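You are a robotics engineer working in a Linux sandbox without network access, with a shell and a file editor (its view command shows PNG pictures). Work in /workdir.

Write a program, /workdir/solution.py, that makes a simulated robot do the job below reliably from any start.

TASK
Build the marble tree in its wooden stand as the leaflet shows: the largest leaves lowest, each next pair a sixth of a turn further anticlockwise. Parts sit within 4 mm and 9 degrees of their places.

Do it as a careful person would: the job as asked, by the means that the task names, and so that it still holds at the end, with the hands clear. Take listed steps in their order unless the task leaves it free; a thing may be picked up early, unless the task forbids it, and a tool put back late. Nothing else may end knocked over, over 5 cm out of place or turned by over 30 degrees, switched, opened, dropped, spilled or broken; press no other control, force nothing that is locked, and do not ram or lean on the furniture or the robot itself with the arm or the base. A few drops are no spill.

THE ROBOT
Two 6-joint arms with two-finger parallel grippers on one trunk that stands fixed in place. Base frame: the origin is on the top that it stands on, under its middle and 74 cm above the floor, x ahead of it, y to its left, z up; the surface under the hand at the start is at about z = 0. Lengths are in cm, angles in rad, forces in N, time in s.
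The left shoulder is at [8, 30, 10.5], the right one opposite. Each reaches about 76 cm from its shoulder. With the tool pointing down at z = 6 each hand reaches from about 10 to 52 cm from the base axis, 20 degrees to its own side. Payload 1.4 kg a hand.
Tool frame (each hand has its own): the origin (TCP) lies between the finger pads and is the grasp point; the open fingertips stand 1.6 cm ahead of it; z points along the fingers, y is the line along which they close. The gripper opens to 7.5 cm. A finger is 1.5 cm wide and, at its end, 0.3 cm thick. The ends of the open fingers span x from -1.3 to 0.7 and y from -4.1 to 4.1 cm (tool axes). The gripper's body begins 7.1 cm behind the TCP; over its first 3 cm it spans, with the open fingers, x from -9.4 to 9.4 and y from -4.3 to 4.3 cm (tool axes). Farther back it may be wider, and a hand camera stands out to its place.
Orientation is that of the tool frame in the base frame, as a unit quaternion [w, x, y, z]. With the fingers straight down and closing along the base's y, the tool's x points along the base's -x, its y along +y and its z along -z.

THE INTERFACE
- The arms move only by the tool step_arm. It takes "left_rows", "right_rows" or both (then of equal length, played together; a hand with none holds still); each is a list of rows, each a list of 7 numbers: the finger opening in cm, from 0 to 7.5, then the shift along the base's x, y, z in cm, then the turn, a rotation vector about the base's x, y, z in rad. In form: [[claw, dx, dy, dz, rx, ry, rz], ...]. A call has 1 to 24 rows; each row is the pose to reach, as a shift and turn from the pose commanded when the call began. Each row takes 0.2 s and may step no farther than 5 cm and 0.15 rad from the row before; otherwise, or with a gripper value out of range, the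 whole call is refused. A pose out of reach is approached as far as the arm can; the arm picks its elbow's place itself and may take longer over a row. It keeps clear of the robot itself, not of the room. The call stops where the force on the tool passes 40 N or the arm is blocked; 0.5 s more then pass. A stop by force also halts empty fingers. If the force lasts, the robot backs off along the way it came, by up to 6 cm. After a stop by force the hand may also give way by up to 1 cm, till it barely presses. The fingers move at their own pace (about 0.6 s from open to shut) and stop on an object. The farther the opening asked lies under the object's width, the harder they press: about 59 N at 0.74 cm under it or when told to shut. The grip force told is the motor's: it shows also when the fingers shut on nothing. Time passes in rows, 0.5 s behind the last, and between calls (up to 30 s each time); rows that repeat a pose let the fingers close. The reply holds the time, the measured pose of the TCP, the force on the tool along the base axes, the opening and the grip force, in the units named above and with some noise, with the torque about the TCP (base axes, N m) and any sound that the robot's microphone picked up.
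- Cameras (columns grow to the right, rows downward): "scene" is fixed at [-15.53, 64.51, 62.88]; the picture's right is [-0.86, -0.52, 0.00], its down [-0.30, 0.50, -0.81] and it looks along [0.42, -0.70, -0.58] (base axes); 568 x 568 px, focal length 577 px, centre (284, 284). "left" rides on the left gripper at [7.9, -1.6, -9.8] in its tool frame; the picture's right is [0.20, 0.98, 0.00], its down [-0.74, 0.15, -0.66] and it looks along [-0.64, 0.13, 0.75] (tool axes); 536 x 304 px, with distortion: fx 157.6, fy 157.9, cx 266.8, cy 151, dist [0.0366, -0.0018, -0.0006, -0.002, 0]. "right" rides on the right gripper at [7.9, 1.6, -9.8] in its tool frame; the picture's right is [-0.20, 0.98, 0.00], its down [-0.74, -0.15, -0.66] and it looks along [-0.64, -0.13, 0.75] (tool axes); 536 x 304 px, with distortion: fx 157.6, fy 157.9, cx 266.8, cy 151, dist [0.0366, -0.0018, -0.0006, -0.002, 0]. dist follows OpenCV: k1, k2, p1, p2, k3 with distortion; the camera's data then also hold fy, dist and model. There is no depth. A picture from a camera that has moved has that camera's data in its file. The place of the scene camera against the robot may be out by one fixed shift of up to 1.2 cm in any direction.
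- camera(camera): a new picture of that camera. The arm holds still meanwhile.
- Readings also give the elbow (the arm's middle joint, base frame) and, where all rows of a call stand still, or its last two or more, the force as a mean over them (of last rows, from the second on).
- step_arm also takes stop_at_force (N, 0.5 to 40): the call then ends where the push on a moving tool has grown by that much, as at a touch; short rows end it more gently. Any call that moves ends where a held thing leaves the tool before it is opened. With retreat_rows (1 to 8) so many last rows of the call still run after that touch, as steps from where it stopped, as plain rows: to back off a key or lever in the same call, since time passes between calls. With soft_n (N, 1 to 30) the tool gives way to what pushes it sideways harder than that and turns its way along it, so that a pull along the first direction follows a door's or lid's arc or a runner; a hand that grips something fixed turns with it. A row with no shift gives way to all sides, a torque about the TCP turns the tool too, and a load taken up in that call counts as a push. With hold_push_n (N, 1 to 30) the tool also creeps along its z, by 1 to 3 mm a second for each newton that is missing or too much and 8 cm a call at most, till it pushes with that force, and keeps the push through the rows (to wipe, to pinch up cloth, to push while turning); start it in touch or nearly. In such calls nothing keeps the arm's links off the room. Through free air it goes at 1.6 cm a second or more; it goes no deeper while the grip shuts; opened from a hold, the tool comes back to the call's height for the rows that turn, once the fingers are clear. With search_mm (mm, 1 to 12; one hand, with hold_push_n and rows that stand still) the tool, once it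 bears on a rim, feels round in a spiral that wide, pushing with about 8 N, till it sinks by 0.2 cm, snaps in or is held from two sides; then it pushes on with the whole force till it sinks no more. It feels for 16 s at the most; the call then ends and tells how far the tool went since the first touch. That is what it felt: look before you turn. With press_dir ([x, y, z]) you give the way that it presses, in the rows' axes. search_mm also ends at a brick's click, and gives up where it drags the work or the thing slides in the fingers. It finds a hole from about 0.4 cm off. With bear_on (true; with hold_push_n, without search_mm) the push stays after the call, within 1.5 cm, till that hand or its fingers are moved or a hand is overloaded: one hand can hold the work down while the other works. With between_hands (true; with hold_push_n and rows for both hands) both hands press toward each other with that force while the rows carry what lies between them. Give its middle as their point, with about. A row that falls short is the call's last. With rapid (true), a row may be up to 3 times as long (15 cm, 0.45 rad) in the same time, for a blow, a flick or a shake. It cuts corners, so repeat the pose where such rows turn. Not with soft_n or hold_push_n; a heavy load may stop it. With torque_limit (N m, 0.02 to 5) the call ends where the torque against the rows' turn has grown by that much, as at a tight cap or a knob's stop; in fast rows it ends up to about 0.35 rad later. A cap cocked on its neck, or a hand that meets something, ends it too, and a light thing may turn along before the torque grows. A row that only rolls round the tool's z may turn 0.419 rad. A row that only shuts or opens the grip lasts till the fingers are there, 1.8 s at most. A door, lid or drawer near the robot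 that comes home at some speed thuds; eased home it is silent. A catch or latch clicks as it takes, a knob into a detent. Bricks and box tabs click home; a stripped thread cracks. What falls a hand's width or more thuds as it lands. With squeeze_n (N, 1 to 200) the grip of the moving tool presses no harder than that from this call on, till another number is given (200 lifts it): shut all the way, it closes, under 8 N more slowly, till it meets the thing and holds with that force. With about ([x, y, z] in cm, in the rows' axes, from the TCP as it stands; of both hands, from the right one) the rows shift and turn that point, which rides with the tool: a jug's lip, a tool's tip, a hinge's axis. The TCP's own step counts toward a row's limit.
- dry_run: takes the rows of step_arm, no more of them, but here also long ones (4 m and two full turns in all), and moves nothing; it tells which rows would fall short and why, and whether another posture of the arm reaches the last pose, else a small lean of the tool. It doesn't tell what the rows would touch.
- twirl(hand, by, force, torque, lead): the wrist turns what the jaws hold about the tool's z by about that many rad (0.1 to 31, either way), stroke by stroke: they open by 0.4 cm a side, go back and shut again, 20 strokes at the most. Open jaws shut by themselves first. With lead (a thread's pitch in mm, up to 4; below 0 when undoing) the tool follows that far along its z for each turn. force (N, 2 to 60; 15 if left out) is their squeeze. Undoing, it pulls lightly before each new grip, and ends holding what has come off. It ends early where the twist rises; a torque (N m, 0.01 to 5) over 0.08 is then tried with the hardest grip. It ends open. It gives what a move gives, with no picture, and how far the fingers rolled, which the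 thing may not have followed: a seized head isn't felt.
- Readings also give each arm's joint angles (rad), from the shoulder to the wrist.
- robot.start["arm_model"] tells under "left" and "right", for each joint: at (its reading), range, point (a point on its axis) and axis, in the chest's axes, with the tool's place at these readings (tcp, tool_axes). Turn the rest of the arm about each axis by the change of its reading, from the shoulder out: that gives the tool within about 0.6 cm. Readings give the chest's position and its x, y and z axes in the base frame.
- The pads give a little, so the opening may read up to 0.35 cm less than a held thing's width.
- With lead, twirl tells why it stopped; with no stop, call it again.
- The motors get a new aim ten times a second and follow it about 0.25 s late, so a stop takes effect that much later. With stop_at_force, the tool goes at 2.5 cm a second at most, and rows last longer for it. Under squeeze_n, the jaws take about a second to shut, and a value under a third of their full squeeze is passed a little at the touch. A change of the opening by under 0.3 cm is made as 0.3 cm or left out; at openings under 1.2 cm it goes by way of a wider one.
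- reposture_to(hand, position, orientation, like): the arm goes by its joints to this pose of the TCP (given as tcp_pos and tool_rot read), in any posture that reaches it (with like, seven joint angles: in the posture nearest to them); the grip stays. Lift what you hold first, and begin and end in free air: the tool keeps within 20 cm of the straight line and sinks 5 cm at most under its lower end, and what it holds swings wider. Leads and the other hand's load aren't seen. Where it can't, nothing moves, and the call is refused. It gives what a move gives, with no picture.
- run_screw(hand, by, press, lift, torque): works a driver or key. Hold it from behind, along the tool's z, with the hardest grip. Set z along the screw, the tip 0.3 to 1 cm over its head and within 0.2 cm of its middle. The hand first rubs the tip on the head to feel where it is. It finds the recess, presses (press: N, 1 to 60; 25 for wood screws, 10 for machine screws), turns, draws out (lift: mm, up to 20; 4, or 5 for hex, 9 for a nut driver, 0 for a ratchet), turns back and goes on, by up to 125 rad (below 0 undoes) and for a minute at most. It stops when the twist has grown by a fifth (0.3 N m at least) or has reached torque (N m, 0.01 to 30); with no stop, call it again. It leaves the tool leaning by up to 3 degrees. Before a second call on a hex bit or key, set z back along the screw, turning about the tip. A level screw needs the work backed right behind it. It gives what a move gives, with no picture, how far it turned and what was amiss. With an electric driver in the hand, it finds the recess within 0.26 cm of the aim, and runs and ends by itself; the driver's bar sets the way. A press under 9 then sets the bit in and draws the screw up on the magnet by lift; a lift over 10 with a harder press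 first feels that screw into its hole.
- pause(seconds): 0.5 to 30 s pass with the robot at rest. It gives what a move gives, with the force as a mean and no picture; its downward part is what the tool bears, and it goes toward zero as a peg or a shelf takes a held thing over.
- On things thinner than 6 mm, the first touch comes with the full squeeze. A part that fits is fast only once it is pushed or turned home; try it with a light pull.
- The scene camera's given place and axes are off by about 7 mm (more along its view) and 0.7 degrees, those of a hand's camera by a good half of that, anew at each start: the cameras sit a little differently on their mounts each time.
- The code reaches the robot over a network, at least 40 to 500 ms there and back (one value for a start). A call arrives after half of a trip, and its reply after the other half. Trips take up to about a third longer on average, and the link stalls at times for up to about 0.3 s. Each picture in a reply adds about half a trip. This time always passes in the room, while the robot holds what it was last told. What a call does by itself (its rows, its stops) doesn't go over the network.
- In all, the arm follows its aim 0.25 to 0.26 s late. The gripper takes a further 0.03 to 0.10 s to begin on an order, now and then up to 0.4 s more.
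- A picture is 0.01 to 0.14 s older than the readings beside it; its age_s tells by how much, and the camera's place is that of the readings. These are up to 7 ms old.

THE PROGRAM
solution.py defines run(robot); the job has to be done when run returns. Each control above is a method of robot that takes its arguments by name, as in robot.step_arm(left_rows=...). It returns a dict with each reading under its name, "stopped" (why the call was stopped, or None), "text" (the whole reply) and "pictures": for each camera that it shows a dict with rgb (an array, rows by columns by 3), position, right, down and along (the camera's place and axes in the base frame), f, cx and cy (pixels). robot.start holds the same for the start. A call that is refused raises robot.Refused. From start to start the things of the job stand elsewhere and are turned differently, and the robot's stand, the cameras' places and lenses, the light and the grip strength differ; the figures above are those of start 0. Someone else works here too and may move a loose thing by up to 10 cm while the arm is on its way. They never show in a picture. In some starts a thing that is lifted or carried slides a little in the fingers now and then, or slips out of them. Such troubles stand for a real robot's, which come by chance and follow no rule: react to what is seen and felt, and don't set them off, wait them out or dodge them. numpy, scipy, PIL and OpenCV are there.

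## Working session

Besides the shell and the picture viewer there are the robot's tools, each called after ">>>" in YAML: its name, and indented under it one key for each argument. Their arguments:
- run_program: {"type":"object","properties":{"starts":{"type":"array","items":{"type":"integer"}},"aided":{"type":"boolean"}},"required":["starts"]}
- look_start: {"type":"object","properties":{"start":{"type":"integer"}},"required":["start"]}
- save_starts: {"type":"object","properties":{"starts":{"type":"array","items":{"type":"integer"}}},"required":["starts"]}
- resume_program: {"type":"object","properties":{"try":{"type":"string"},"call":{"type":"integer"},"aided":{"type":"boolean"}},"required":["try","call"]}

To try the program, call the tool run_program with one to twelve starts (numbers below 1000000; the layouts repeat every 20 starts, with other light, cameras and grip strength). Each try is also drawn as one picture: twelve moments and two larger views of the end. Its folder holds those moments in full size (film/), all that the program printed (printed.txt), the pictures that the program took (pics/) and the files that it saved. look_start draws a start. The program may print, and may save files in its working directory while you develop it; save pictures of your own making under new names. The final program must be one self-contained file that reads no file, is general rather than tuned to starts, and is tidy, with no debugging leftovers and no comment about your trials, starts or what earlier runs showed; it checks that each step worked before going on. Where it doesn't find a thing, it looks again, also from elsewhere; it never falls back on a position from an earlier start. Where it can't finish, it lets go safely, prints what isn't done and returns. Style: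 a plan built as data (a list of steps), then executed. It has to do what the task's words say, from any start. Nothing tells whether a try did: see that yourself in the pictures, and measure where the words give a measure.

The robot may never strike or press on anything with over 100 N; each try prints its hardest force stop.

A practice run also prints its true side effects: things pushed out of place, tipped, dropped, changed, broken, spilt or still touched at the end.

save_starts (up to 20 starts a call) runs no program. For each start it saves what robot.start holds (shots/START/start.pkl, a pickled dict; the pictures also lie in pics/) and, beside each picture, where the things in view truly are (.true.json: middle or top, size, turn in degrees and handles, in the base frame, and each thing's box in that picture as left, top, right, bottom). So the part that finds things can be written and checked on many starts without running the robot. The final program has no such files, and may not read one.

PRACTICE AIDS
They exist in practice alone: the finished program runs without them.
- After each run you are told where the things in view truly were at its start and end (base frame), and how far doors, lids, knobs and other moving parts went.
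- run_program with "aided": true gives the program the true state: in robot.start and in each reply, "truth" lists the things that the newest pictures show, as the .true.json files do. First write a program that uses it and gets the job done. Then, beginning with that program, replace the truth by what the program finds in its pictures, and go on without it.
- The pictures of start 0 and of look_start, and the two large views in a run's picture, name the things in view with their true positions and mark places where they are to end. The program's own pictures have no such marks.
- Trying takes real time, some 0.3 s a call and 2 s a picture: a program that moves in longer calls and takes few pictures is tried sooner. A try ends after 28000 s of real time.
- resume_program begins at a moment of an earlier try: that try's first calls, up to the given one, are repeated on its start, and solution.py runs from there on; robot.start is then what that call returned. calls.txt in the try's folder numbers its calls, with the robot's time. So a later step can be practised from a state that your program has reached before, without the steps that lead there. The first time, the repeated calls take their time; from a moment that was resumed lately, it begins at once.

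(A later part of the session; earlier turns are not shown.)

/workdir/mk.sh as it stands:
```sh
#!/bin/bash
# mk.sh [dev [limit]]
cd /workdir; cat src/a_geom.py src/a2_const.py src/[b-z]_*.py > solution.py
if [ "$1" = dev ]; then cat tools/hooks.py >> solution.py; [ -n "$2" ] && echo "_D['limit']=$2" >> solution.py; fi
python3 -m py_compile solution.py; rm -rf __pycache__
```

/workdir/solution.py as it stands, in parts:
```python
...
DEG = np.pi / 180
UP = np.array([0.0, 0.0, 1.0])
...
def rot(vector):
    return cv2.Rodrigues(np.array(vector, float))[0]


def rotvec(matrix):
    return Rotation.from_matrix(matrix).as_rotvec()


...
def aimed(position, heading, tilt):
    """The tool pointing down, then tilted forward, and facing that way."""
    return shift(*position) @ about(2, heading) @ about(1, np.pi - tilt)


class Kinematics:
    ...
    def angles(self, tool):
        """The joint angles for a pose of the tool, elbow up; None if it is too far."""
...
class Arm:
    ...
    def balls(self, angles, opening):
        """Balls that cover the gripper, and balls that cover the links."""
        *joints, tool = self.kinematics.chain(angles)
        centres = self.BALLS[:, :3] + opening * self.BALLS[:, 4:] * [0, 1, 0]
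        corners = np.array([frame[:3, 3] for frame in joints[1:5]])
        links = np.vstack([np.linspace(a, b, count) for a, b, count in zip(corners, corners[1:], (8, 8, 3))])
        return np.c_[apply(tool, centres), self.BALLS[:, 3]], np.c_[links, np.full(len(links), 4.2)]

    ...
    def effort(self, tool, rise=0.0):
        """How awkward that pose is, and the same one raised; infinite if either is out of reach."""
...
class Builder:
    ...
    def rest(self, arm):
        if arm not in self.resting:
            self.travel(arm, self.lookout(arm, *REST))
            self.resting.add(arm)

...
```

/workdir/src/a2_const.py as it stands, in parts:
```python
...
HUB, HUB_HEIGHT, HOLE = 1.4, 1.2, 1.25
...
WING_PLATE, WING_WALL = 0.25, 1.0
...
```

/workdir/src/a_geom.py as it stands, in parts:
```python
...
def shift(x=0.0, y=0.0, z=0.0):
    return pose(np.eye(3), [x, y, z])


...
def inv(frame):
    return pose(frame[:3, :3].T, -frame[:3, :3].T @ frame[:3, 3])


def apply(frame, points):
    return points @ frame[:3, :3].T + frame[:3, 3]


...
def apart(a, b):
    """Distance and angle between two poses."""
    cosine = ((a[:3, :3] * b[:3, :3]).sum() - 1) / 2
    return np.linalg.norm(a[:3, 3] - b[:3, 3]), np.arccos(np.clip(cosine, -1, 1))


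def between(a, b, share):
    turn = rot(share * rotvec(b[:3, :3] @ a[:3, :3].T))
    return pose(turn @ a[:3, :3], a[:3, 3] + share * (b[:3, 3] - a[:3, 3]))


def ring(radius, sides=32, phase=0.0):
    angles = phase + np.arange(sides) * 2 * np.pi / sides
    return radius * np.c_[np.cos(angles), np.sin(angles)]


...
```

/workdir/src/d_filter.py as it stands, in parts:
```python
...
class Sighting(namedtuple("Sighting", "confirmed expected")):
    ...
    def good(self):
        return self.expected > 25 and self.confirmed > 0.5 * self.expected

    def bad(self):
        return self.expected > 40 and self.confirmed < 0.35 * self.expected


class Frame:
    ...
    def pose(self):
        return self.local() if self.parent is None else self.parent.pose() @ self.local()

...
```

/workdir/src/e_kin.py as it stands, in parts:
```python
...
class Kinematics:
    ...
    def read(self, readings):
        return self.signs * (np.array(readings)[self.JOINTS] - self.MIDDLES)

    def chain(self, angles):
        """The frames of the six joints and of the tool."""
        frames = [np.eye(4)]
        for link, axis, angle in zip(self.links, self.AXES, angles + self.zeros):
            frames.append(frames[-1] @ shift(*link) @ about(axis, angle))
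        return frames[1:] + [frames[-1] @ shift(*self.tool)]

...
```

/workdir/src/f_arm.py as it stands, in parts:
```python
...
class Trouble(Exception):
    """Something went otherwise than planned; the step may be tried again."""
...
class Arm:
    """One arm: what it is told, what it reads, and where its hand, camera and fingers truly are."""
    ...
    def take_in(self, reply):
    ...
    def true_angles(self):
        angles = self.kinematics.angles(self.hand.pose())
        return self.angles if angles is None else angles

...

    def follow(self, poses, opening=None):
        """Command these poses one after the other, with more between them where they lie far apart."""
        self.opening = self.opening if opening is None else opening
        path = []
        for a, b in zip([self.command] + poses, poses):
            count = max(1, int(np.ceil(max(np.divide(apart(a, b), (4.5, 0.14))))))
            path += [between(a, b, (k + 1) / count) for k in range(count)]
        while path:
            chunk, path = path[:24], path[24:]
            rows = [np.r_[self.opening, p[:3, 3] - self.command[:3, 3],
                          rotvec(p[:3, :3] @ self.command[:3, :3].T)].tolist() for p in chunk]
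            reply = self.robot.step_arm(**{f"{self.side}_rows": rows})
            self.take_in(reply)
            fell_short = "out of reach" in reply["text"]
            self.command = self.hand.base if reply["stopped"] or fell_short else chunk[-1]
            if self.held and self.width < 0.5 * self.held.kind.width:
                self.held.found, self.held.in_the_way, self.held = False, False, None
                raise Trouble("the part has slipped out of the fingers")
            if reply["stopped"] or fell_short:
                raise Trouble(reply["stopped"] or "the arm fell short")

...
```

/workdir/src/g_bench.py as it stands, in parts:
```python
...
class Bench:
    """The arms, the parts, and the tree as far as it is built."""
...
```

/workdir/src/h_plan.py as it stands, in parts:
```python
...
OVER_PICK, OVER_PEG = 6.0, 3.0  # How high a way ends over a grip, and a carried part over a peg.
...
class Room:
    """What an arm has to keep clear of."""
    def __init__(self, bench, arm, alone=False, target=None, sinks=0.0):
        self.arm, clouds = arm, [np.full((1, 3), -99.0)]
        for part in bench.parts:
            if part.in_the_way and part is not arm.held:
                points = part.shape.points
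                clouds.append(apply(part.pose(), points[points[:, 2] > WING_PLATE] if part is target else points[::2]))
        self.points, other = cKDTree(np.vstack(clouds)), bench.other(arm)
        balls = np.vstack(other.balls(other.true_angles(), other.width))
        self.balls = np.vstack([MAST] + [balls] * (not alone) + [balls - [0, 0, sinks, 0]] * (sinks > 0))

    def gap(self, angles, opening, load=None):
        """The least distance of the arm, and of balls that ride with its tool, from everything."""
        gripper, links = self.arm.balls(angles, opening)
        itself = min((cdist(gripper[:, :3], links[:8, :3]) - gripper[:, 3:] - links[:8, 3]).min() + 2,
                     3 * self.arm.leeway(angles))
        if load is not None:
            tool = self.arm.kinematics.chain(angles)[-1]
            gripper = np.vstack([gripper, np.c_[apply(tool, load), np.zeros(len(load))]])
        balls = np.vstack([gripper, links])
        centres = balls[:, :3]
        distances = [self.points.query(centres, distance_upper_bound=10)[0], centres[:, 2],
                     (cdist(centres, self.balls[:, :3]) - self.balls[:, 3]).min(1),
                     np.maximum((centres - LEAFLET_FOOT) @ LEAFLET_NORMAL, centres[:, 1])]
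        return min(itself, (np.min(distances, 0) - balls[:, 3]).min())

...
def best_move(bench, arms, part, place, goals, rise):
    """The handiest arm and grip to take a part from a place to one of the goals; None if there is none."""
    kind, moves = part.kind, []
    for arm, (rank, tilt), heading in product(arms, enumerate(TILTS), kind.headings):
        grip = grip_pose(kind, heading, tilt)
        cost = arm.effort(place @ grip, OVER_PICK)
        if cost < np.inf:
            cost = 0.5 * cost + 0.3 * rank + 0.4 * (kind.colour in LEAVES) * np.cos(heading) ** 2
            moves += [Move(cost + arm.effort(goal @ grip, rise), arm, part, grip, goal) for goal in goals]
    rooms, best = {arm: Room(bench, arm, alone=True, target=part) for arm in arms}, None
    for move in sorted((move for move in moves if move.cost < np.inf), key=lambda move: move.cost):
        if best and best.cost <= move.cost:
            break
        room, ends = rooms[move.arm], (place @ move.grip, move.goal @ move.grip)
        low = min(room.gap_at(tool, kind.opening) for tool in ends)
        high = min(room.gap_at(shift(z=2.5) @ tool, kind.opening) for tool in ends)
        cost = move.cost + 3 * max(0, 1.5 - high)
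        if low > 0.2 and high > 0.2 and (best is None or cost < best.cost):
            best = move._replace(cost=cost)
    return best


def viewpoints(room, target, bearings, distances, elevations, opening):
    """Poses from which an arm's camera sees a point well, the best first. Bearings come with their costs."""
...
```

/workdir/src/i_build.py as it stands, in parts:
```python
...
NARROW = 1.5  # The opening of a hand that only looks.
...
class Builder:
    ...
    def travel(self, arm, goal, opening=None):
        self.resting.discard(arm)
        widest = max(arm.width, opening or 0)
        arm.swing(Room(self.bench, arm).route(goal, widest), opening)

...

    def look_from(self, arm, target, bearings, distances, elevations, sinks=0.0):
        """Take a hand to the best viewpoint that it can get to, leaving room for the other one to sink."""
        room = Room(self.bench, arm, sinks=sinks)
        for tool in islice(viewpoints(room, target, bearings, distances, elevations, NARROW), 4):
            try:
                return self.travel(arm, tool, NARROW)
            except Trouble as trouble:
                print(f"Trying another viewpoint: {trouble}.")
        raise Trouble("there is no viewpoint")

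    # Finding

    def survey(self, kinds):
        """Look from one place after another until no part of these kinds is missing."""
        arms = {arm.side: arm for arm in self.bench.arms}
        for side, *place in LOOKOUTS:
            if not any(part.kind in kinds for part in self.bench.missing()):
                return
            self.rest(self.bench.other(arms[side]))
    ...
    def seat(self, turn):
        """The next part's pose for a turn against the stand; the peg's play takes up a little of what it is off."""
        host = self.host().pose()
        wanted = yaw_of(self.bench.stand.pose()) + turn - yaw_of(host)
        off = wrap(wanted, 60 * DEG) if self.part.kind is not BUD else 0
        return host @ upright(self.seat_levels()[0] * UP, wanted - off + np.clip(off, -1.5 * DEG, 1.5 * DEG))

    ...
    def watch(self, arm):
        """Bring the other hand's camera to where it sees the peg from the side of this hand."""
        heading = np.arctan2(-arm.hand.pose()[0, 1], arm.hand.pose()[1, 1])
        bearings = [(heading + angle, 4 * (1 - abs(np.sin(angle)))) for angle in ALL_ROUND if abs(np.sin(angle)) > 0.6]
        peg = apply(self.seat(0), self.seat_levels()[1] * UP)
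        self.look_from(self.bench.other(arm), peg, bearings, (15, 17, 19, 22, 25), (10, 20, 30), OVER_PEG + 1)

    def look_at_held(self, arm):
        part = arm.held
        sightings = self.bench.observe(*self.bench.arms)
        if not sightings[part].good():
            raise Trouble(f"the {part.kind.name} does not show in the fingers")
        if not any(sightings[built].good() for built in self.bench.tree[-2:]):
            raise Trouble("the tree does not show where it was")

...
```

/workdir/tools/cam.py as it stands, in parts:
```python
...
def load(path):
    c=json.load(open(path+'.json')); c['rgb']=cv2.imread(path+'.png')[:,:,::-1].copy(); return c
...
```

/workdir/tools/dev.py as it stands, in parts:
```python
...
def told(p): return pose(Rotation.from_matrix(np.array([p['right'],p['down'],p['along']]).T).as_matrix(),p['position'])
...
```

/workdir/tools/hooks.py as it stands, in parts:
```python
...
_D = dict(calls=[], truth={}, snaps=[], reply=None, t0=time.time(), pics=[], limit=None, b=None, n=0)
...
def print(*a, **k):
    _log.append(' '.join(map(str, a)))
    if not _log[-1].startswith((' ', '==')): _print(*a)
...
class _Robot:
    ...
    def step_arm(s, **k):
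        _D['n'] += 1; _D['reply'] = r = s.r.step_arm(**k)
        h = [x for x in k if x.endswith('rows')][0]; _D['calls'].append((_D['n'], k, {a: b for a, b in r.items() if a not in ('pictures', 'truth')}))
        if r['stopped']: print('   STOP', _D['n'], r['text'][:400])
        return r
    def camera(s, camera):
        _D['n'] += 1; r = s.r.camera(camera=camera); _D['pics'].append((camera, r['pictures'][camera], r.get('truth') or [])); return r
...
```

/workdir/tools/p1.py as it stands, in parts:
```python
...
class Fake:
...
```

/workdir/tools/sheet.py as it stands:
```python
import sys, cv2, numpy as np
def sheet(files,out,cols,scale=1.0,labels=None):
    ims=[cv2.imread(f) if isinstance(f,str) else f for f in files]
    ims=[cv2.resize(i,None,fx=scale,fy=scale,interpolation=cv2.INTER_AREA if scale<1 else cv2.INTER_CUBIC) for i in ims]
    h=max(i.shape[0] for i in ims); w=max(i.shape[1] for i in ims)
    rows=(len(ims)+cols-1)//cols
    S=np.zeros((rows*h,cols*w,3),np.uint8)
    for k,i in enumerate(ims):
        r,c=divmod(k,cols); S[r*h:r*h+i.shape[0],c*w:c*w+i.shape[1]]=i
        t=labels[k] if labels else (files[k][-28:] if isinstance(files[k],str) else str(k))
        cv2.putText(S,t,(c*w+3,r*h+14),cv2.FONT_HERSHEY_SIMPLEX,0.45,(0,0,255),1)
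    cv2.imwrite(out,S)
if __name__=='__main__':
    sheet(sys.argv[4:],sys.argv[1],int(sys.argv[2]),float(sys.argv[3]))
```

View /workdir/view/a.png

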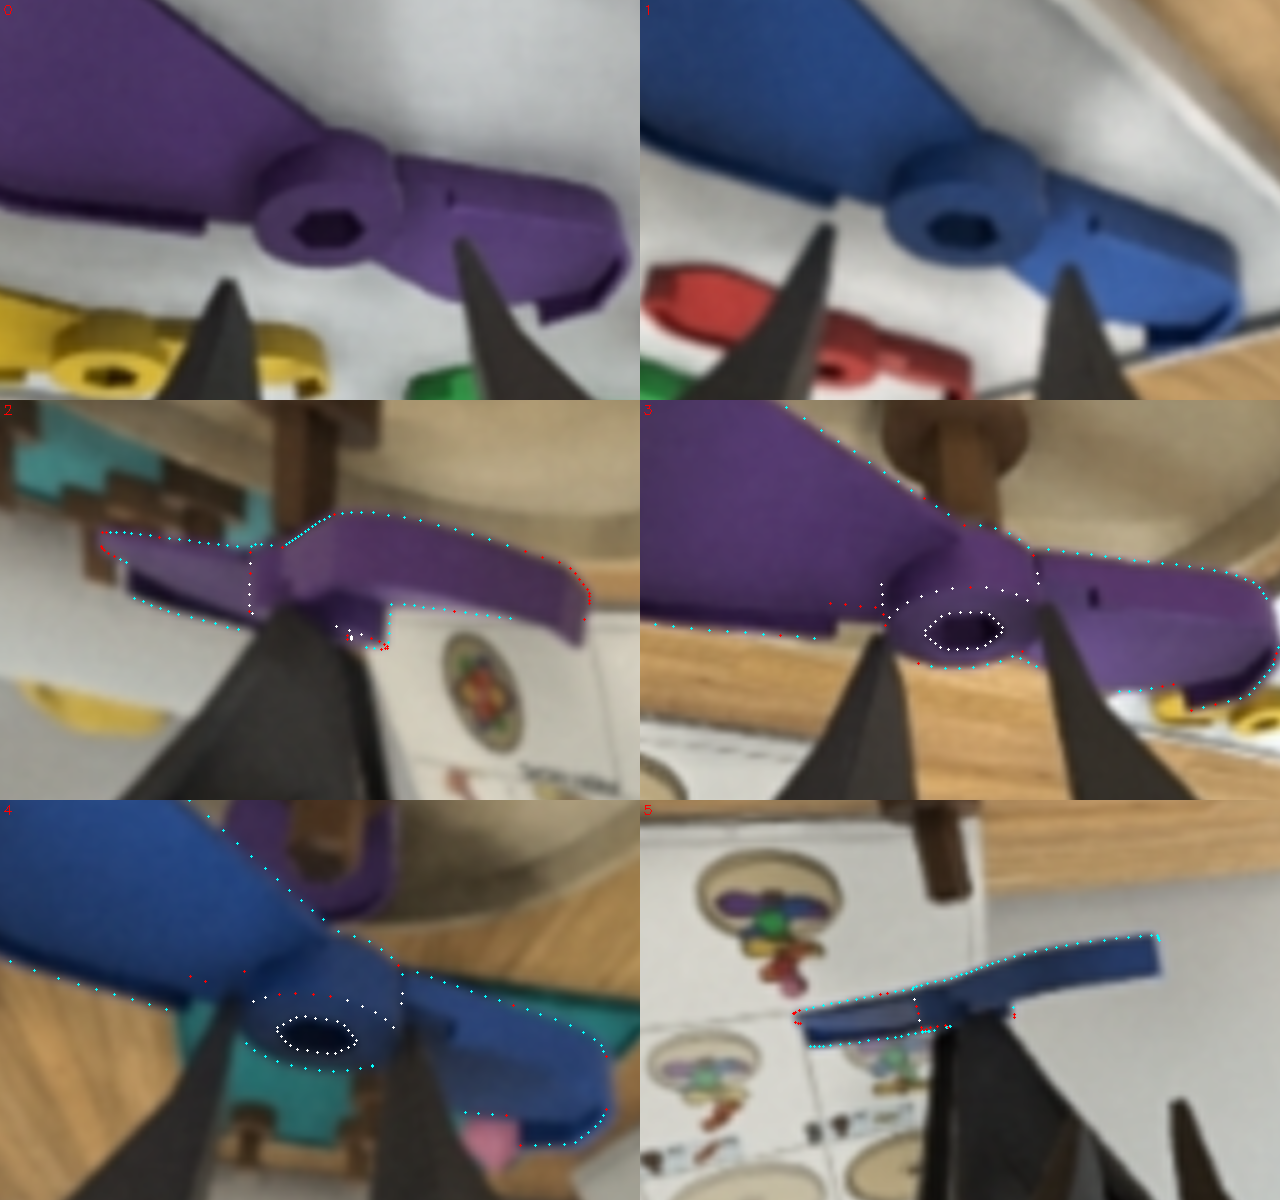

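```bash
cd /workdir && cat > tools/e7.py <<'E'

import pickle
def rows_for(arm, poses, opening=3.0):
    return [np.r_[opening, p[:3, 3] - arm.command[:3, 3], rotvec(p[:3, :3] @ arm.command[:3, :3].T)].tolist() for p in poses]
def run(robot):
    B = Builder(robot); left, right = B.bench.arms; out = []
    B.rest(left); B.rest(right)
    try:
        rng = np.random.default_rng(2); n = 0
        while n < 400:
            A, W = (left, right) if n % 2 else (right, left); s = 1 if A is left else -1
            target = np.array([rng.uniform(21, 34), rng.uniform(-16, 4), rng.uniform(4, 22)])
            a = aimed(target, np.arctan2(*(target - A.kinematics.base)[1::-1]) + rng.normal() * .6, rng.uniform(16, 40) * DEG)
            if A.effort(a) > 2: continue
            d = np.arctan2(*(target - W.kinematics.base)[1::-1]) + rng.normal() * .6; h = d + rng.normal() * .5; t = rng.uniform(0, 60) * DEG; dz = rng.uniform(-12, 8)
            if target[2] + dz < 3: continue
            P = [aimed(target - rot(UP * d) @ [r, 0, -dz], h, t) for r in np.arange(23.5, 0, -1.0)]
            P = [p for p in P if W.effort(p) < 3]
            if len(P) < 8: continue
            L = np.vstack(A.balls(A.kinematics.angles(a), 2.0))
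            def gap(p):
                R = np.vstack(W.balls(W.kinematics.angles(p), 1.5)); return (cdist(L[:, :3], R[:, :3]) - L[:, 3:] - R[:, 3]).min()
            if gap(P[0]) < 5 or gap(P[-1]) > 1: continue
            n += 1
            r = robot.dry_run(**{A.side + '_rows': rows_for(A, [a] * len(P), 2.0), W.side + '_rows': rows_for(W, P, 1.5)})
            out.append((A.side, P, a, r))
    finally:
        pickle.dump(out, open('probe.pkl', 'wb'))
E
./mk.sh; cat tools/e7.py >> solution.py
```

```text
(no output)
```

>>> run_program:
  starts: [1]
  aided: true

```text
start 1: the program ran to its end; ended at 32 s after 402 calls; force stops 0; side effects: none; picture: runs/016_start1/film.png
truly, at the start (base frame, cm): tree stand middle [27.6, -9.1, 1.4], turned -94.0 degrees; trunk piece middle [26.3, -27.4, 2.3], turned -84.0 degrees; purple leaf pair middle [29.7, 13.9, 1.0], turned -95.0 degrees; trunk piece middle [26.4, -33.6, 2.3], turned -103.0 degrees; blue leaf pair middle [22.4, 26.9, 1.0], turned -88.0 degrees; trunk piece middle [26.5, -39.8, 2.3], turned -67.0 degrees; green leaf pair middle [37.8, 27.0, 1.0], turned -97.0 degrees; trunk piece middle [32.5, -27.3, 2.3], turned -80.0 degrees; yellow leaf pair middle [37.3, 11.8, 1.0], turned -86.0 degrees; trunk piece middle [32.6, -33.5, 2.3], turned -95.0 degrees; orange leaf pair middle [21.9, 11.7, 1.0], turned -99.0 degrees; trunk piece middle [32.7, -39.7, 2.3], turned -72.0 degrees; red leaf pair middle [30.2, 29.0, 1.0], turned -84.0 degrees; pink bud middle [38.8, -33.4, 2.5], turned -79.0 degrees; trunk tray middle [32.6, -33.5, 0.5], turned -89.0 degrees; leaf tray middle [29.9, 19.9, 0.5], turned -92.0 degrees
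truly, at the end (base frame, cm): tree stand middle [27.6, -9.1, 1.4], turned -94.0 degrees; trunk piece middle [26.3, -27.4, 2.3], turned -84.0 degrees; purple leaf pair middle [29.7, 13.9, 1.0], turned -95.0 degrees; trunk piece middle [26.4, -33.6, 2.3], turned -103.0 degrees; blue leaf pair middle [22.4, 26.9, 1.0], turned -88.0 degrees; trunk piece middle [26.5, -39.8, 2.3], turned -67.0 degrees; green leaf pair middle [37.8, 27.0, 1.0], turned -97.0 degrees; trunk piece middle [32.5, -27.3, 2.3], turned -80.0 degrees; yellow leaf pair middle [37.3, 11.8, 1.0], turned -86.0 degrees; trunk piece middle [32.6, -33.5, 2.3], turned -95.0 degrees; orange leaf pair middle [21.9, 11.7, 1.0], turned -99.0 degrees; trunk piece middle [32.7, -39.7, 2.3], turned -72.0 degrees; red leaf pair middle [30.2, 29.0, 1.0], turned -84.0 degrees; pink bud middle [38.8, -33.4, 2.5], turned -79.0 degrees; trunk tray middle [32.6, -33.5, 0.5], turned -89.0 degrees; leaf tray middle [29.9, 19.9, 0.5], turned -92.0 degrees
```

```bash
cd /workdir && cat > tools/g2.py <<'E'
from dev import *
import re,p1
out=pickle.load(open('runs/016_start1/probe.pkl','rb'))
B=Bench(p1.Fake(1)); nb=len(Arm.BALLS)
def cls():
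    c=[('fing' if z>-5 else 'rail' if z==-7.2 else 'cam' if z==-10.3 else 'motor') for x,y,z,r,_ in Arm.BALLS]
    return np.array(c+['upper']*8+['fore']*7+['wrist']*4)
C=cls(); res=[]
for side,P,a,r in out:
    A,W=B.arms if side=='left' else B.arms[::-1]
    t=r if isinstance(r,str) else r['text']
    m=[int(x) for x in re.findall(r"row (\d+): the arm would meet the other",t)]
    if not m: continue
    L=np.vstack(A.balls(A.kinematics.angles(a),2.0)); R=np.vstack(W.balls(W.kinematics.angles(P[min(m)-1]),1.5))
    D=cdist(L[:,:3],R[:,:3])-L[:,3:]-R[:,3]; i,j=np.unravel_index(D.argmin(),D.shape)
    res.append((D.min(),'-'.join(sorted([C[i],C[j]])),min(m),i,j))
print(len(res),len(out))
for k in sorted({r[1] for r in res}):
    v=[r[0] for r in res if r[1]==k]; print(k,len(v),np.percentile(v,[0,25,50,75,100]))
print([ (round(r[0],1),)+r[1:] for r in sorted(res)[::-1][:15]])
E
python3 tools/g2.py
```

```text
311 400
cam-fing 2 [-2.   -1.67 -1.34 -1.01 -0.68]
cam-motor 1 [1.66 1.66 1.66 1.66 1.66]
cam-rail 5 [-4.36 -3.41 -3.05 -1.25  0.74]
fing-rail 88 [-3.44 -2.62 -1.86 -0.61  5.22]
motor-rail 33 [-4.78 -2.89 -1.54 -0.48  5.06]
rail-rail 143 [-5.08 -3.9  -2.63 -0.86  5.36]
rail-wrist 39 [-2.38 -1.49 -0.68  0.54  6.3 ]
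[(np.float64(6.3), 'rail-wrist', 7, np.int64(76), np.int64(107)), (np.float64(5.8), 'rail-wrist', 4, np.int64(76), np.int64(107)), (np.float64(5.7), 'rail-wrist', 5, np.int64(76), np.int64(107)), (np.float64(5.4), 'rail-rail', 5, np.int64(76), np.int64(76)), (np.float64(5.2), 'fing-rail', 3, np.int64(76), np.int64(68)), (np.float64(5.2), 'rail-wrist', 4, np.int64(80), np.int64(107)), (np.float64(5.1), 'motor-rail', 5, np.int64(80), np.int64(88)), (np.float64(4.0), 'rail-rail', 11, np.int64(80), np.int64(76)), (np.float64(4.0), 'rail-wrist', 9, np.int64(76), np.int64(107)), (np.float64(3.8), 'rail-rail', 9, np.int64(82), np.int64(74)), (np.float64(3.7), 'fing-rail', 9, np.int64(62), np.int64(76)), (np.float64(3.3), 'rail-rail', 11, np.int64(82), np.int64(74)), (np.float64(3.1), 'rail-wrist', 10, np.int64(107), np.int64(75)), (np.float64(2.6), 'rail-rail', 9, np.int64(80), np.int64(76)), (np.float64(2.6), 'rail-rail', 7, np.int64(80), np.int64(76))]
```

```bash
cd /workdir && cat > tools/g3.py <<'E'
from dev import *
import re,p1
from scipy.optimize import least_squares
out=pickle.load(open('runs/016_start1/probe.pkl','rb'))
B=Bench(p1.Fake(1)); data=[]
for side,P,a,r in out:
    A,W=B.arms if side=='left' else B.arms[::-1]
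    t=r if isinstance(r,str) else r['text']
    m=[int(x) for x in re.findall(r"row (\d+): the arm would meet the other",t)]
    ch=lambda X,p:(np.array(X.kinematics.chain(X.kinematics.angles(p))),1 if X.side=='right' else -1)
    if m and min(m)>1 and apart(P[min(m)-2],P[min(m)-1])[0]<1.1: data.append((ch(A,a),ch(W,between(P[min(m)-2],P[min(m)-1],.5))))
print(len(data))
def balls(c,s,p):
    t=c[-1]; o=[]
    o.append(np.c_[apply(t,np.linspace([p[0],-p[1],p[2]],[p[0],p[1],p[2]],7)),np.full(7,p[3])])
    o.append(np.c_[apply(t,np.array([[p[4],s*1.56,p[5]]])),[p[6]]])
    o.append(np.c_[apply(t,np.linspace([p[7],0,p[8]],[p[9],0,p[10]],6)),np.full(6,p[11])])
    o.append(np.c_[np.linspace(c[2][:3,3],c[3][:3,3],8),np.full(8,p[12])])
    o.append(np.c_[np.linspace(c[3][:3,3],c[4][:3,3],3),np.full(3,p[13])])
    o.append(np.c_[apply(t,np.linspace([-4.4,0,-16.63],[p[14],0,p[15]],4)),np.full(4,p[16])])
    return np.vstack(o)
def res(p,who=False):
    r=[]
    for (c1,s1),(c2,s2) in data:
        L,R=balls(c1,s1,p),balls(c2,s2,p); D=cdist(L[:,:3],R[:,:3])-L[:,3:]-R[:,3]; r.append(np.unravel_index(D.argmin(),D.shape) if who else D.min())
    return np.array(r)
best=None
for p0 in ([0,5.6,-4.84,3,9.2,-9.2,3.3,0,0,0,-5,2,4,4,-4.4,-10,4],[0,4,-6,4,9.2,-9.2,3.3,0,-1,-2,-6,2,4,4,-2,-8,4]):
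    p0=np.array(p0,float); s=least_squares(lambda p:np.r_[res(p),.1*(p-p0)],p0,loss='soft_l1',f_scale=.4,max_nfev=40)
    print(s.cost,s.x); r=res(s.x); print(np.percentile(r,[0,2,10,50,90,98,100])); print(np.bincount(res(s.x,True).ravel()))
E
python3 tools/g3.py
```

```text
311
74.87705443035401 [ -5.93   7.54  -5.72   0.88   4.65 -10.79   2.58  -7.42   1.03  -0.73   1.21   0.71   2.99   3.05  -7.2  -17.53   5.49]
[-3.04 -2.39 -1.09  0.01  1.35  2.85  5.32]
[ 57  25  22  30  23  19  53  20  39  13  13  12   9  13   0   0   0   0   0   0   0   0   1   0   0  67   8   9 189]
74.66933355032597 [ -6.96   6.95  -7.27   0.73   8.16  -9.71   3.    -7.71   0.15   2.52 -11.25   0.67   4.     5.49  -7.36 -18.58   5.52]
[-3.17 -2.33 -1.21  0.    1.4   2.88  5.3 ]
[ 65  26  22  30  21  18  71   8  55  22  11   8   2   1   0   0   0   0   0   0   0   0   3   4   0  96  17  17 125]
```

```bash
cd /workdir && cat > tools/g4.py <<'E'
from dev import *
import re,p1
out=pickle.load(open('runs/016_start1/probe.pkl','rb'))
B=Bench(p1.Fake(1)); print(np.c_[np.arange(len(Arm.BALLS)),Arm.BALLS][-16:]); pts=[]
for side,P,a,r in out:
    A,W=B.arms if side=='left' else B.arms[::-1]
    t=r if isinstance(r,str) else r['text']
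    m=[int(x) for x in re.findall(r"row (\d+): the arm would meet the other",t)]
    if not m: continue
    w=P[min(m)-1]
    L=np.vstack(A.balls(A.kinematics.angles(a),2.0)); R=np.vstack(W.balls(W.kinematics.angles(w),1.5))
    D=cdist(L[:,:3],R[:,:3])-L[:,3:]-R[:,3]; i,j=np.unravel_index(D.argmin(),D.shape)
    if D.min()>2.5:
        x=inv(a)@w; print(side,round(D.min(),1),i,j,'W in A',x[:3,3],'z',x[:3,2],'x',x[:3,0],'A in W',inv(x)[:3,3], t[t.index('('):][:80])
E
python3 tools/g4.py
```

```text
[[ 73.    -0.19  -0.89  -3.8    0.89  -0.5 ]
 [ 74.    -8.    -3.    -7.2    2.7    0.  ]
 [ 75.    -8.     0.    -7.2    2.7    0.  ]
 [ 76.    -8.     3.    -7.2    2.7    0.  ]
 [ 77.    -4.5   -3.    -7.2    2.7    0.  ]
 [ 78.    -4.5    0.    -7.2    2.7    0.  ]
 [ 79.    -4.5    3.    -7.2    2.7    0.  ]
 [ 80.    -1.    -3.    -7.2    2.7    0.  ]
 [ 81.    -1.     0.    -7.2    2.7    0.  ]
 [ 82.    -1.     3.    -7.2    2.7    0.  ]
 [ 83.     3.5   -1.8  -10.3    3.     0.  ]
 [ 84.     3.5    1.8  -10.3    3.     0.  ]
 [ 85.     7.6   -1.8  -10.3    3.     0.  ]
 [ 86.     7.6    1.8  -10.3    3.     0.  ]
 [ 87.    -4.4    0.   -11.5    4.     0.  ]
 [ 88.    -4.4    0.   -15.     4.     0.  ]]
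right 5.8 76 107 W in A [-8.55 15.74 11.8 ] z [ 0.32 -0.17  0.93] x [-0.2   0.95  0.24] A in W [-19.48  -7.03  -5.56] (row 4: the arm would meet the other arm; short by 1.1 cm and 0.0 rad; another p
right 4.0 76 107 W in A [-12.07   2.13  11.87] z [ 0.3  -0.49  0.82] x [0.16 0.87 0.47] A in W [ -5.51 -15.33  -5.07] (row 9: the arm would meet the other arm; short by 1.0 cm and 0.0 rad; another p
right 3.3 82 74 W in A [ 6.58 13.47  7.79] z [ 0.51 -0.33  0.79] x [0.28 0.94 0.21] A in W [-16.11  -0.68  -5.05] (row 11: the arm would meet the other arm; short by 0.6 cm and 0.0 rad; another 
right 5.7 76 107 W in A [-11.83  11.25  15.32] z [ 0.33 -0.16  0.93] x [-0.12  0.97  0.21] A in W [-15.52 -13.67  -8.56] (row 5: the arm would meet the other arm; short by 0.5 cm and 0.0 rad; another p
right 5.4 76 76 W in A [-7.22 15.4  10.85] z [ 0.61 -0.05  0.79] x [-0.64  0.56  0.53] A in W [-18.99   5.91  -3.38] (row 5: the arm would meet the other arm; short by 0.4 cm and 0.0 rad; another p
left 5.2 80 107 W in A [  4.84 -18.49   8.8 ] z [0.43 0.02 0.9 ] x [-0.45 -0.86  0.24] A in W [-15.79 -10.03  -9.62] (row 4: the arm would meet the other arm; short by 1.1 cm and 0.0 rad; another p
right 3.8 82 74 W in A [ 2.54 12.93  9.79] z [ 0.55 -0.42  0.72] x [0.25 0.91 0.34] A in W [-15.67  -3.8   -3.09] (row 9: the arm would meet the other arm; short by 0.4 cm and 0.0 rad; another p
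right 3.7 62 76 W in A [-1.47 13.96  8.75] z [ 0.74 -0.19  0.65] x [-0.32  0.75  0.58] A in W [-16.02   3.61  -1.98] (row 9: the arm would meet the other arm; short by 0.6 cm and 0.0 rad; another p
left 2.5 30 74 W in A [ -1.17 -10.54  11.76] z [0.81 0.15 0.56] x [-0.45 -0.47  0.76] A in W [-14.43  -5.07  -4.13] (row 11: the arm would meet the other arm; short by 0.5 cm and 0.0 rad; another 
left 4.0 80 76 W in A [ 10.24 -12.85   6.65] z [0.46 0.35 0.82] x [ 0.48 -0.87  0.11] A in W [-16.83   0.56  -5.54] (row 11: the arm would meet the other arm; short by 0.9 cm and 0.0 rad; another 
left 2.6 80 76 W in A [ 13.38 -13.5   -0.62] z [0.58 0.01 0.82] x [ 0.73 -0.47 -0.5 ] A in W [-16.33   6.73  -7.04] (row 7: the arm would meet the other arm; short by 0.6 cm and 0.0 rad; another p
right 5.2 76 68 W in A [-12.68  12.6   -3.91] z [ 0.37 -0.48  0.8 ] x [0.02 0.86 0.51] A in W [-8.63 -8.35 13.81] (row 3: the arm would meet the other arm; short by 0.4 cm and 0.0 rad; another p
left 2.6 80 76 W in A [  1.9 -15.5   6.8] z [0.19 0.24 0.95] x [ 0.47 -0.87  0.13] A in W [-15.28   6.88  -3.06] (row 9: the arm would meet the other arm; short by 0.5 cm and 0.0 rad; another p
left 5.1 80 88 W in A [  9.03 -14.74   4.3 ] z [0.37 0.01 0.93] x [ 0.93 -0.03 -0.37] A in W [-7.23 14.59 -7.21] (row 5: the arm would meet the other arm; short by 0.9 cm and 0.0 rad; another p
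right 3.1 107 75 W in A [ 2.49 13.24 -9.32] z [ 0.23 -0.45  0.87] x [0.4  0.85 0.33] A in W [-9.18  2.09 13.41] (row 10: the arm would meet the other arm; short by 1.0 cm and 0.0 rad; another 
right 6.3 76 107 W in A [-3.53 14.75 10.97] z [ 0.53 -0.14  0.84] x [ 0.5   0.85 -0.17] A in W [ -8.91 -15.61  -5.26] (row 7: the arm would meet the other arm; short by 0.5 cm and 0.0 rad; another p
```

```bash
cd /workdir && cat > tools/g5.py <<'E'
exec(open('tools/g3.py').read().split('def balls')[0])
N=8
def chainballs(c):
    return np.vstack([np.linspace(c[2][:3,3],c[3][:3,3],8),np.linspace(c[3][:3,3],c[4][:3,3],3)])
T1=np.array([d[0][0][-1] for d in data]); T2=np.array([d[1][0][-1] for d in data]); S1=np.array([d[0][1] for d in data]); S2=-S1
K1=np.array([chainballs(d[0][0]) for d in data]); K2=np.array([chainballs(d[1][0]) for d in data])
def world(T,S,K,p,mirror):
    b=p[:-2].reshape(-1,4); b=np.vstack([b,b[:mirror]*[1,-1,1,1]]); q=b[None,:,:3]*np.stack([S*0+1,S,S*0+1],1)[:,None]
    c=np.einsum('nij,nkj->nki',T[:,:3,:3],q)+T[:,None,:3,3]
    return np.concatenate([c,K],1),np.r_[b[:,3],[p[-2]]*8,[p[-1]]*3]
def res(p,mirror,who=False):
    a,r=world(T1,S1,K1,p,mirror); b,_=world(T2,S2,K2,p,mirror)
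    D=(np.linalg.norm(a[:,:,None]-b[:,None],axis=3)-r[:,None]-r).reshape(len(a),-1)
    return np.divmod(D.argmin(1),len(r)) if who else D.min(1)
rng=np.random.default_rng(0); best=[]
for it in range(14):
    p0=np.r_[np.array([[0,5.6,-4.8,2.5],[-7,5,-6,2.5],[0,3,0,1],[9.2,1.5,-9.2,3],[-4.4,0,-12,4],[-4.4,0,-17,4],[-4,0,-7,3]]).ravel()+rng.normal(size=28)*.7,4,4]
    s=least_squares(lambda p:np.r_[res(p,3),.05*(p-p0)],p0,loss='soft_l1',f_scale=.4,max_nfev=60); best.append((s.cost,s.x))
for c,x in sorted(best,key=lambda b:b[0])[:3]:
    print(c); print(x[:-2].reshape(-1,4),x[-2:]); print(np.percentile(res(x,3),[0,2,10,50,90,98,100]),np.bincount(np.ravel(res(x,3,True))))
E
time python3 tools/g5.py
```

```text
311
35.77581784180245
[[-2.14  8.88 -3.24  1.4 ]
 [-8.2   4.74 -7.76  1.23]
 [-6.94  3.46  1.08  1.31]
 [ 9.26  2.43 -8.98  2.61]
 [-6.07  0.14 -9.4   0.53]
 [-2.57  6.02 -8.1   1.  ]
 [-4.57 -1.29 -5.3   0.76]] [4.   4.47]
[-2.21 -1.45 -0.75 -0.01  0.87  1.78  3.33] [ 99 111  79  19  19  58  27  15  54  69   0   0   0   0   0   0   0   0   0   2  70]
40.52061686196149
[[ -2.86   5.96  -6.47   1.07]
 [ -9.32   5.79  -7.     1.54]
 [ -1.91   3.98   0.28   0.93]
 [ 10.27   5.06 -10.05   3.41]
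 [-13.07   0.53 -14.66   0.99]
 [ -9.5    8.52 -16.24   0.98]
 [ -6.04  -0.78  -5.59   1.25]] [4.56 2.8 ]
[-2.87 -1.6  -0.92 -0.02  0.86  1.66  3.12] [ 62 146  32  27  57  47  66  16  77  18   0   0   0   0   0   0   1  31   0   1  41]
42.39940549325209
[[ -2.08   9.05  -2.49   1.69]
 [ -8.08   4.8   -7.25   1.31]
 [ -5.58   2.48  -0.37   1.04]
 [  8.53   3.68 -12.42   1.01]
 [ -5.89  -1.66 -15.72   3.44]
 [ -7.28   2.81 -21.23   4.64]
 [-16.83   2.17  -8.09  -1.92]] [3.96 4.03]
[-2.86 -1.51 -0.86 -0.02  0.82  1.59  4.17] [ 79 125  35   4  43 101  61  14  55  47   0   0   0   0   0   1   1   0   3  17  36]
real	1m26.981s
user	2m34.653s
sys	0m0.076s
```

```bash
cd /workdir && sed -i 's/B.rest(left); B.rest(right)/B.rest(left); B.rest(right); left.set_fingers(1.75); right.set_fingers(1.75)/' tools/e7.py && ./mk.sh; cat tools/e7.py >> solution.py
```

```text
(no output)
```

>>> run_program:
  starts: [1]
  aided: true

```text
start 1: the program ran to its end; ended at 35 s after 404 calls; force stops 0; side effects: none; picture: runs/017_start1/film.png
truly, at the start (base frame, cm): tree stand middle [27.6, -9.1, 1.4], turned -94.0 degrees; trunk piece middle [26.3, -27.4, 2.3], turned -84.0 degrees; purple leaf pair middle [29.7, 13.9, 1.0], turned -95.0 degrees; trunk piece middle [26.4, -33.6, 2.3], turned -103.0 degrees; blue leaf pair middle [22.4, 26.9, 1.0], turned -88.0 degrees; trunk piece middle [26.5, -39.8, 2.3], turned -67.0 degrees; green leaf pair middle [37.8, 27.0, 1.0], turned -97.0 degrees; trunk piece middle [32.5, -27.3, 2.3], turned -80.0 degrees; yellow leaf pair middle [37.3, 11.8, 1.0], turned -86.0 degrees; trunk piece middle [32.6, -33.5, 2.3], turned -95.0 degrees; orange leaf pair middle [21.9, 11.7, 1.0], turned -99.0 degrees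; trunk piece middle [32.7, -39.7, 2.3], turned -72.0 degrees; red leaf pair middle [30.2, 29.0, 1.0], turned -84.0 degrees; pink bud middle [38.8, -33.4, 2.5], turned -79.0 degrees; trunk tray middle [32.6, -33.5, 0.5], turned -89.0 degrees; leaf tray middle [29.9, 19.9, 0.5], turned -92.0 degrees
truly, at the end (base frame, cm): tree stand middle [27.6, -9.1, 1.4], turned -94.0 degrees; trunk piece middle [26.3, -27.4, 2.3], turned -84.0 degrees; purple leaf pair middle [29.7, 13.9, 1.0], turned -95.0 degrees; trunk piece middle [26.4, -33.6, 2.3], turned -103.0 degrees; blue leaf pair middle [22.4, 26.9, 1.0], turned -88.0 degrees; trunk piece middle [26.5, -39.8, 2.3], turned -67.0 degrees; green leaf pair middle [37.8, 27.0, 1.0], turned -97.0 degrees; trunk piece middle [32.5, -27.3, 2.3], turned -80.0 degrees; yellow leaf pair middle [37.3, 11.8, 1.0], turned -86.0 degrees; trunk piece middle [32.6, -33.5, 2.3], turned -95.0 degrees; orange leaf pair middle [21.9, 11.7, 1.0], turned -99.0 degrees; trunk piece middle [32.7, -39.7, 2.3], turned -72.0 degrees; red leaf pair middle [30.2, 29.0, 1.0], turned -84.0 degrees; pink bud middle [38.8, -33.4, 2.5], turned -79.0 degrees; trunk tray middle [32.6, -33.5, 0.5], turned -89.0 degrees; leaf tray middle [29.9, 19.9, 0.5], turned -92.0 degrees
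```

```bash
cd /workdir && sed -i 's/runs\/016/runs\/017/' tools/g2.py tools/g3.py tools/g4.py; python3 tools/g2.py | head -12 | cut -c1-200
```

```text
308 400
cam-fing 2 [-2.   -1.67 -1.34 -1.01 -0.68]
cam-motor 1 [1.66 1.66 1.66 1.66 1.66]
cam-rail 4 [-4.36 -3.65 -3.23 -2.1   0.74]
fing-rail 91 [-3.44 -2.65 -1.85 -0.49  3.64]
motor-rail 36 [-5.9  -3.01 -2.19 -0.73  3.13]
rail-rail 133 [-5.08 -3.84 -2.63 -0.95  2.6 ]
rail-wrist 41 [-2.83 -1.87 -1.08  0.66  4.06]
[(np.float64(4.1), 'rail-wrist', 9, np.int64(107), np.int64(75)), (np.float64(4.0), 'rail-wrist', 9, np.int64(76), np.int64(107)), (np.float64(3.8), 'rail-wrist', 6, np.int64(76), np.int64(107)), (np.
```

```bash
cd /workdir && cat > tools/g6.py <<'E'
from dev import *
import p1
ims=[]
for k in (0,4,12,16):
    F=p1.Fake(k); B=Bench(F); p=F.start['pictures']['scene']; cam=told(p)
    z=2.2; A=B.arms[0]
    def pr(x): l=apply(inv(cam),x); return l[...,:2]/l[...,2:]*p['f']+[p['cx'],p['cy']],l[...,2]
    c,_=pr(apply(A.hand.base,np.array([-1,0,-8.]))); x0,y0=c-[145,110]
    im=cv2.warpAffine(p['rgb'][:,:,::-1].copy(),np.array([[z,0,-x0*z],[0,z,-y0*z]]),(640,484),flags=cv2.INTER_CUBIC)
    im=(255*(im/255.)**.6).astype(np.uint8)
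    for b in np.vstack(A.balls(A.angles,7.5))[66:]:
        q,d=pr(b[:3]); cv2.circle(im,tuple(((q-[x0,y0])*z).astype(int)),int(b[3]/d*p['f']*z),(0,255,255),1)
    ims.append(im)
sheet(ims,'view/a.png',2)
E
python3 tools/g6.py
```

```text
(no output)
```

View /workdir/view/a.png

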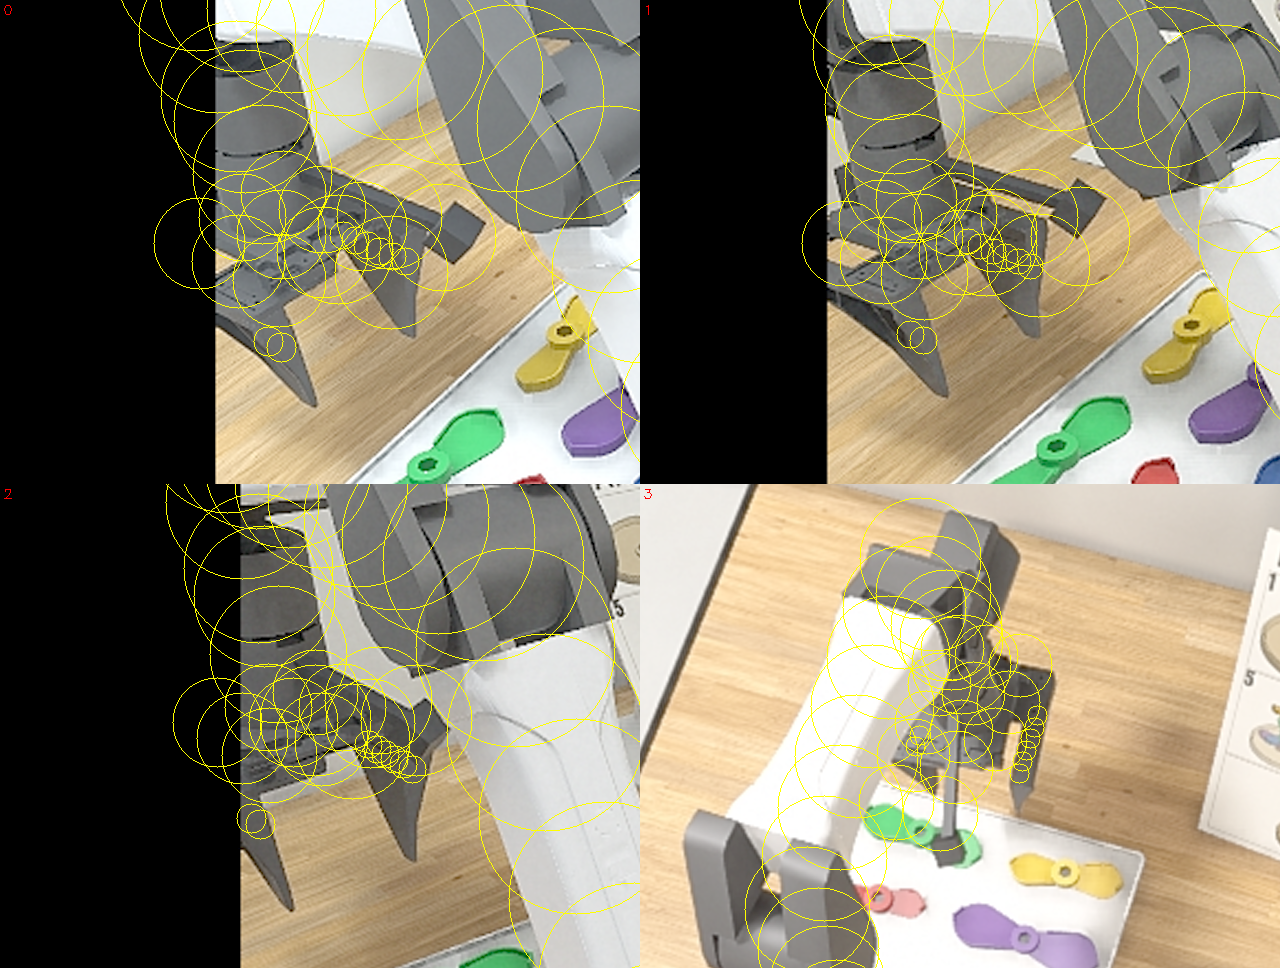

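```bash
cd /workdir
cat > tools/ed.py <<'E'
def sub(f,a,b,n=1):
    f='/workdir/src/'+f if '/' not in f else f
    s=open(f).read(); assert s.count(a)>=1,(f,a); open(f,'w').write(s.replace(a,b) if n==0 else s.replace(a,b,n))
def between_(f,a,b,new):
    """replace from the start of a up to (not including) b"""
    f='/workdir/src/'+f if '/' not in f else f
    s=open(f).read(); i=s.index(a); j=len(s) if b is None else s.index(b,i); open(f,'w').write(s[:i]+new+s[j:])
E
cd tools; python3 - <<'E'
from ed import *
sub('h_plan.py','''                clouds.append(apply(part.pose(), points[points[:, 2] > WING_PLATE] if part is target else points[::2]))
''','''                walls = (points[:, 2] > WING_PLATE) & (np.hypot(*points[:, :2].T) > HUB + 0.3)
                clouds.append(apply(part.pose(), points[walls] if part is target else points[::2]))
''')
sub('h_plan.py','''        cost = move.cost + 3 * max(0, 1.5 - high)
        if low > 0.2 and high > 0.2 and''','''        cost = move.cost + 3 * max(0, 1.5 - high) + 3 * max(0, 0.8 - low)
        if low > 0.3 and high > 0.3 and''')
sub('h_plan.py','''centres[:, 2],
''','''centres[:, 2] + 0.3,
''')
sub('h_plan.py','''        balls = np.vstack(other.balls(other.true_angles(), other.width))
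''','''        balls = np.vstack(other.balls(other.true_angles(), other.width)) + [0, 0, 0, 0.5]
''')
between_('f_arm.py','''            rows = [np.r_[self.opening''','''            self.take_in(reply)''','''            reply = self.robot.step_arm(**self.rows(chunk))
''')
sub('f_arm.py','''    def follow(self, poses''','''    def rows(self, poses):
        return {f"{self.side}_rows": [np.r_[self.opening, p[:3, 3] - self.command[:3, 3],
                                            rotvec(p[:3, :3] @ self.command[:3, :3].T)].tolist() for p in poses]}

    def may_go(self, poses):
        """Whether the robot would let the hand pass through these poses."""
        return "fall short" not in self.robot.dry_run(**self.rows(poses))["text"]

    def follow(self, poses''')
between_('i_build.py','    def look_from','    # Finding','''    def look_from(self, arm, target, bearings, distances, elevations, other_way=()):
        """Take a hand to the best viewpoint that it can get to and that leaves the other hand its way."""
        other, tried = self.bench.other(arm), []
        room = Room(self.bench, arm, sinks=other.command[2, 3] - other_way[-1][2, 3] if other_way else 0)
        for tool in viewpoints(room, target, bearings, distances, elevations, NARROW):
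            if len(tried) > 7:
                break
            if all(apart(tool, earlier)[0] > 4 for earlier in tried):
                tried.append(tool)
                try:
                    self.travel(arm, tool, NARROW)
                except Trouble as trouble:
                    print(f"Trying another viewpoint: {trouble}.")
                    continue
                if not other_way or other.may_go(other_way):
                    return
        raise Trouble("there is no viewpoint")

''')
sub('i_build.py','''        self.look_from(self.bench.other(arm), peg, bearings, (15, 17, 19, 22, 25), (10, 20, 30), OVER_PEG + 1)''',
'''        drop = arm.held.pose()[2, 3] - self.seat(0)[2, 3] + 1
        way = [shift(*offset) @ arm.command for z in np.linspace(0, -drop, 4)
               for offset in np.c_[ring(1.0, 4), np.full(4, z)]]
        self.look_from(self.bench.other(arm), peg, bearings, (15, 17, 19, 22, 25), (10, 20, 30), way)''')
sub('i_build.py','''if not any(sightings[built].good() for built in self.bench.tree[-2:]):''','''if all(sightings[built].bad() for built in self.bench.tree[-2:]):''')
sub('/workdir/tools/hooks.py','''    def camera(s''','''    def dry_run(s, **k):
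        _D['n'] += 1; r = s.r.dry_run(**k); r = r if isinstance(r, dict) else {'text': r}
        if 'short' in r['text']: print('   DRY', _D['n'], r['text'][:200])
        return r
    def camera(s''')
E
cd ..; python3 -c "
import pickle; print(type(pickle.load(open('runs/017_start1/probe.pkl','rb'))[0][3]))"; python3 tools/p1.py | sed -n '1,2p;6p;11p;15p'; ./mk.sh dev
```

```text
<class 'dict'>
0 [28.9 -9.1]  r0.4/25 l0.6/25 r0.4/25 l1.8/25 r0.5/25 l0.4/25 r0.9/25 l0.8/25 r1.1/25 r1.3/25 r1.3/25 l0.9/33 r0.7/25 1.0
1 [27.6 -9.1]  r0.2/25 l0.5/25 r0.3/25 l1.8/25 r0.4/25 l0.4/25 r0.4/25 l0.7/25 r0.9/25 r1.3/25 r1.1/25 l1.0/33 r0.6/25 1.0
5 [ 24.6 -13.8]  r0.4/25 l0.6/25 r0.6/25 l1.7/25 r0.7/25 l0.4/25 r1.1/25 l1.0/33 r1.9/16 r1.3/25 --- r1.7/33 r0.8/33 1.1
10 [21.5 -8.4]  r0.5/25 l0.7/25 r0.6/25 r5.5/40 r0.6/25 l1.4/25 r1.0/25 l1.1/25 r1.2/25 l0.7/25 r1.5/25 l2.3/33 r0.7/25 1.1
14 [30.1 -8.3]  r0.2/25 l0.6/25 r0.3/25 --- r0.5/25 l1.4/25 r0.5/25 l1.3/25 r0.7/25 l0.8/33 r0.9/25 l2.0/33 r0.6/25 1.1
```

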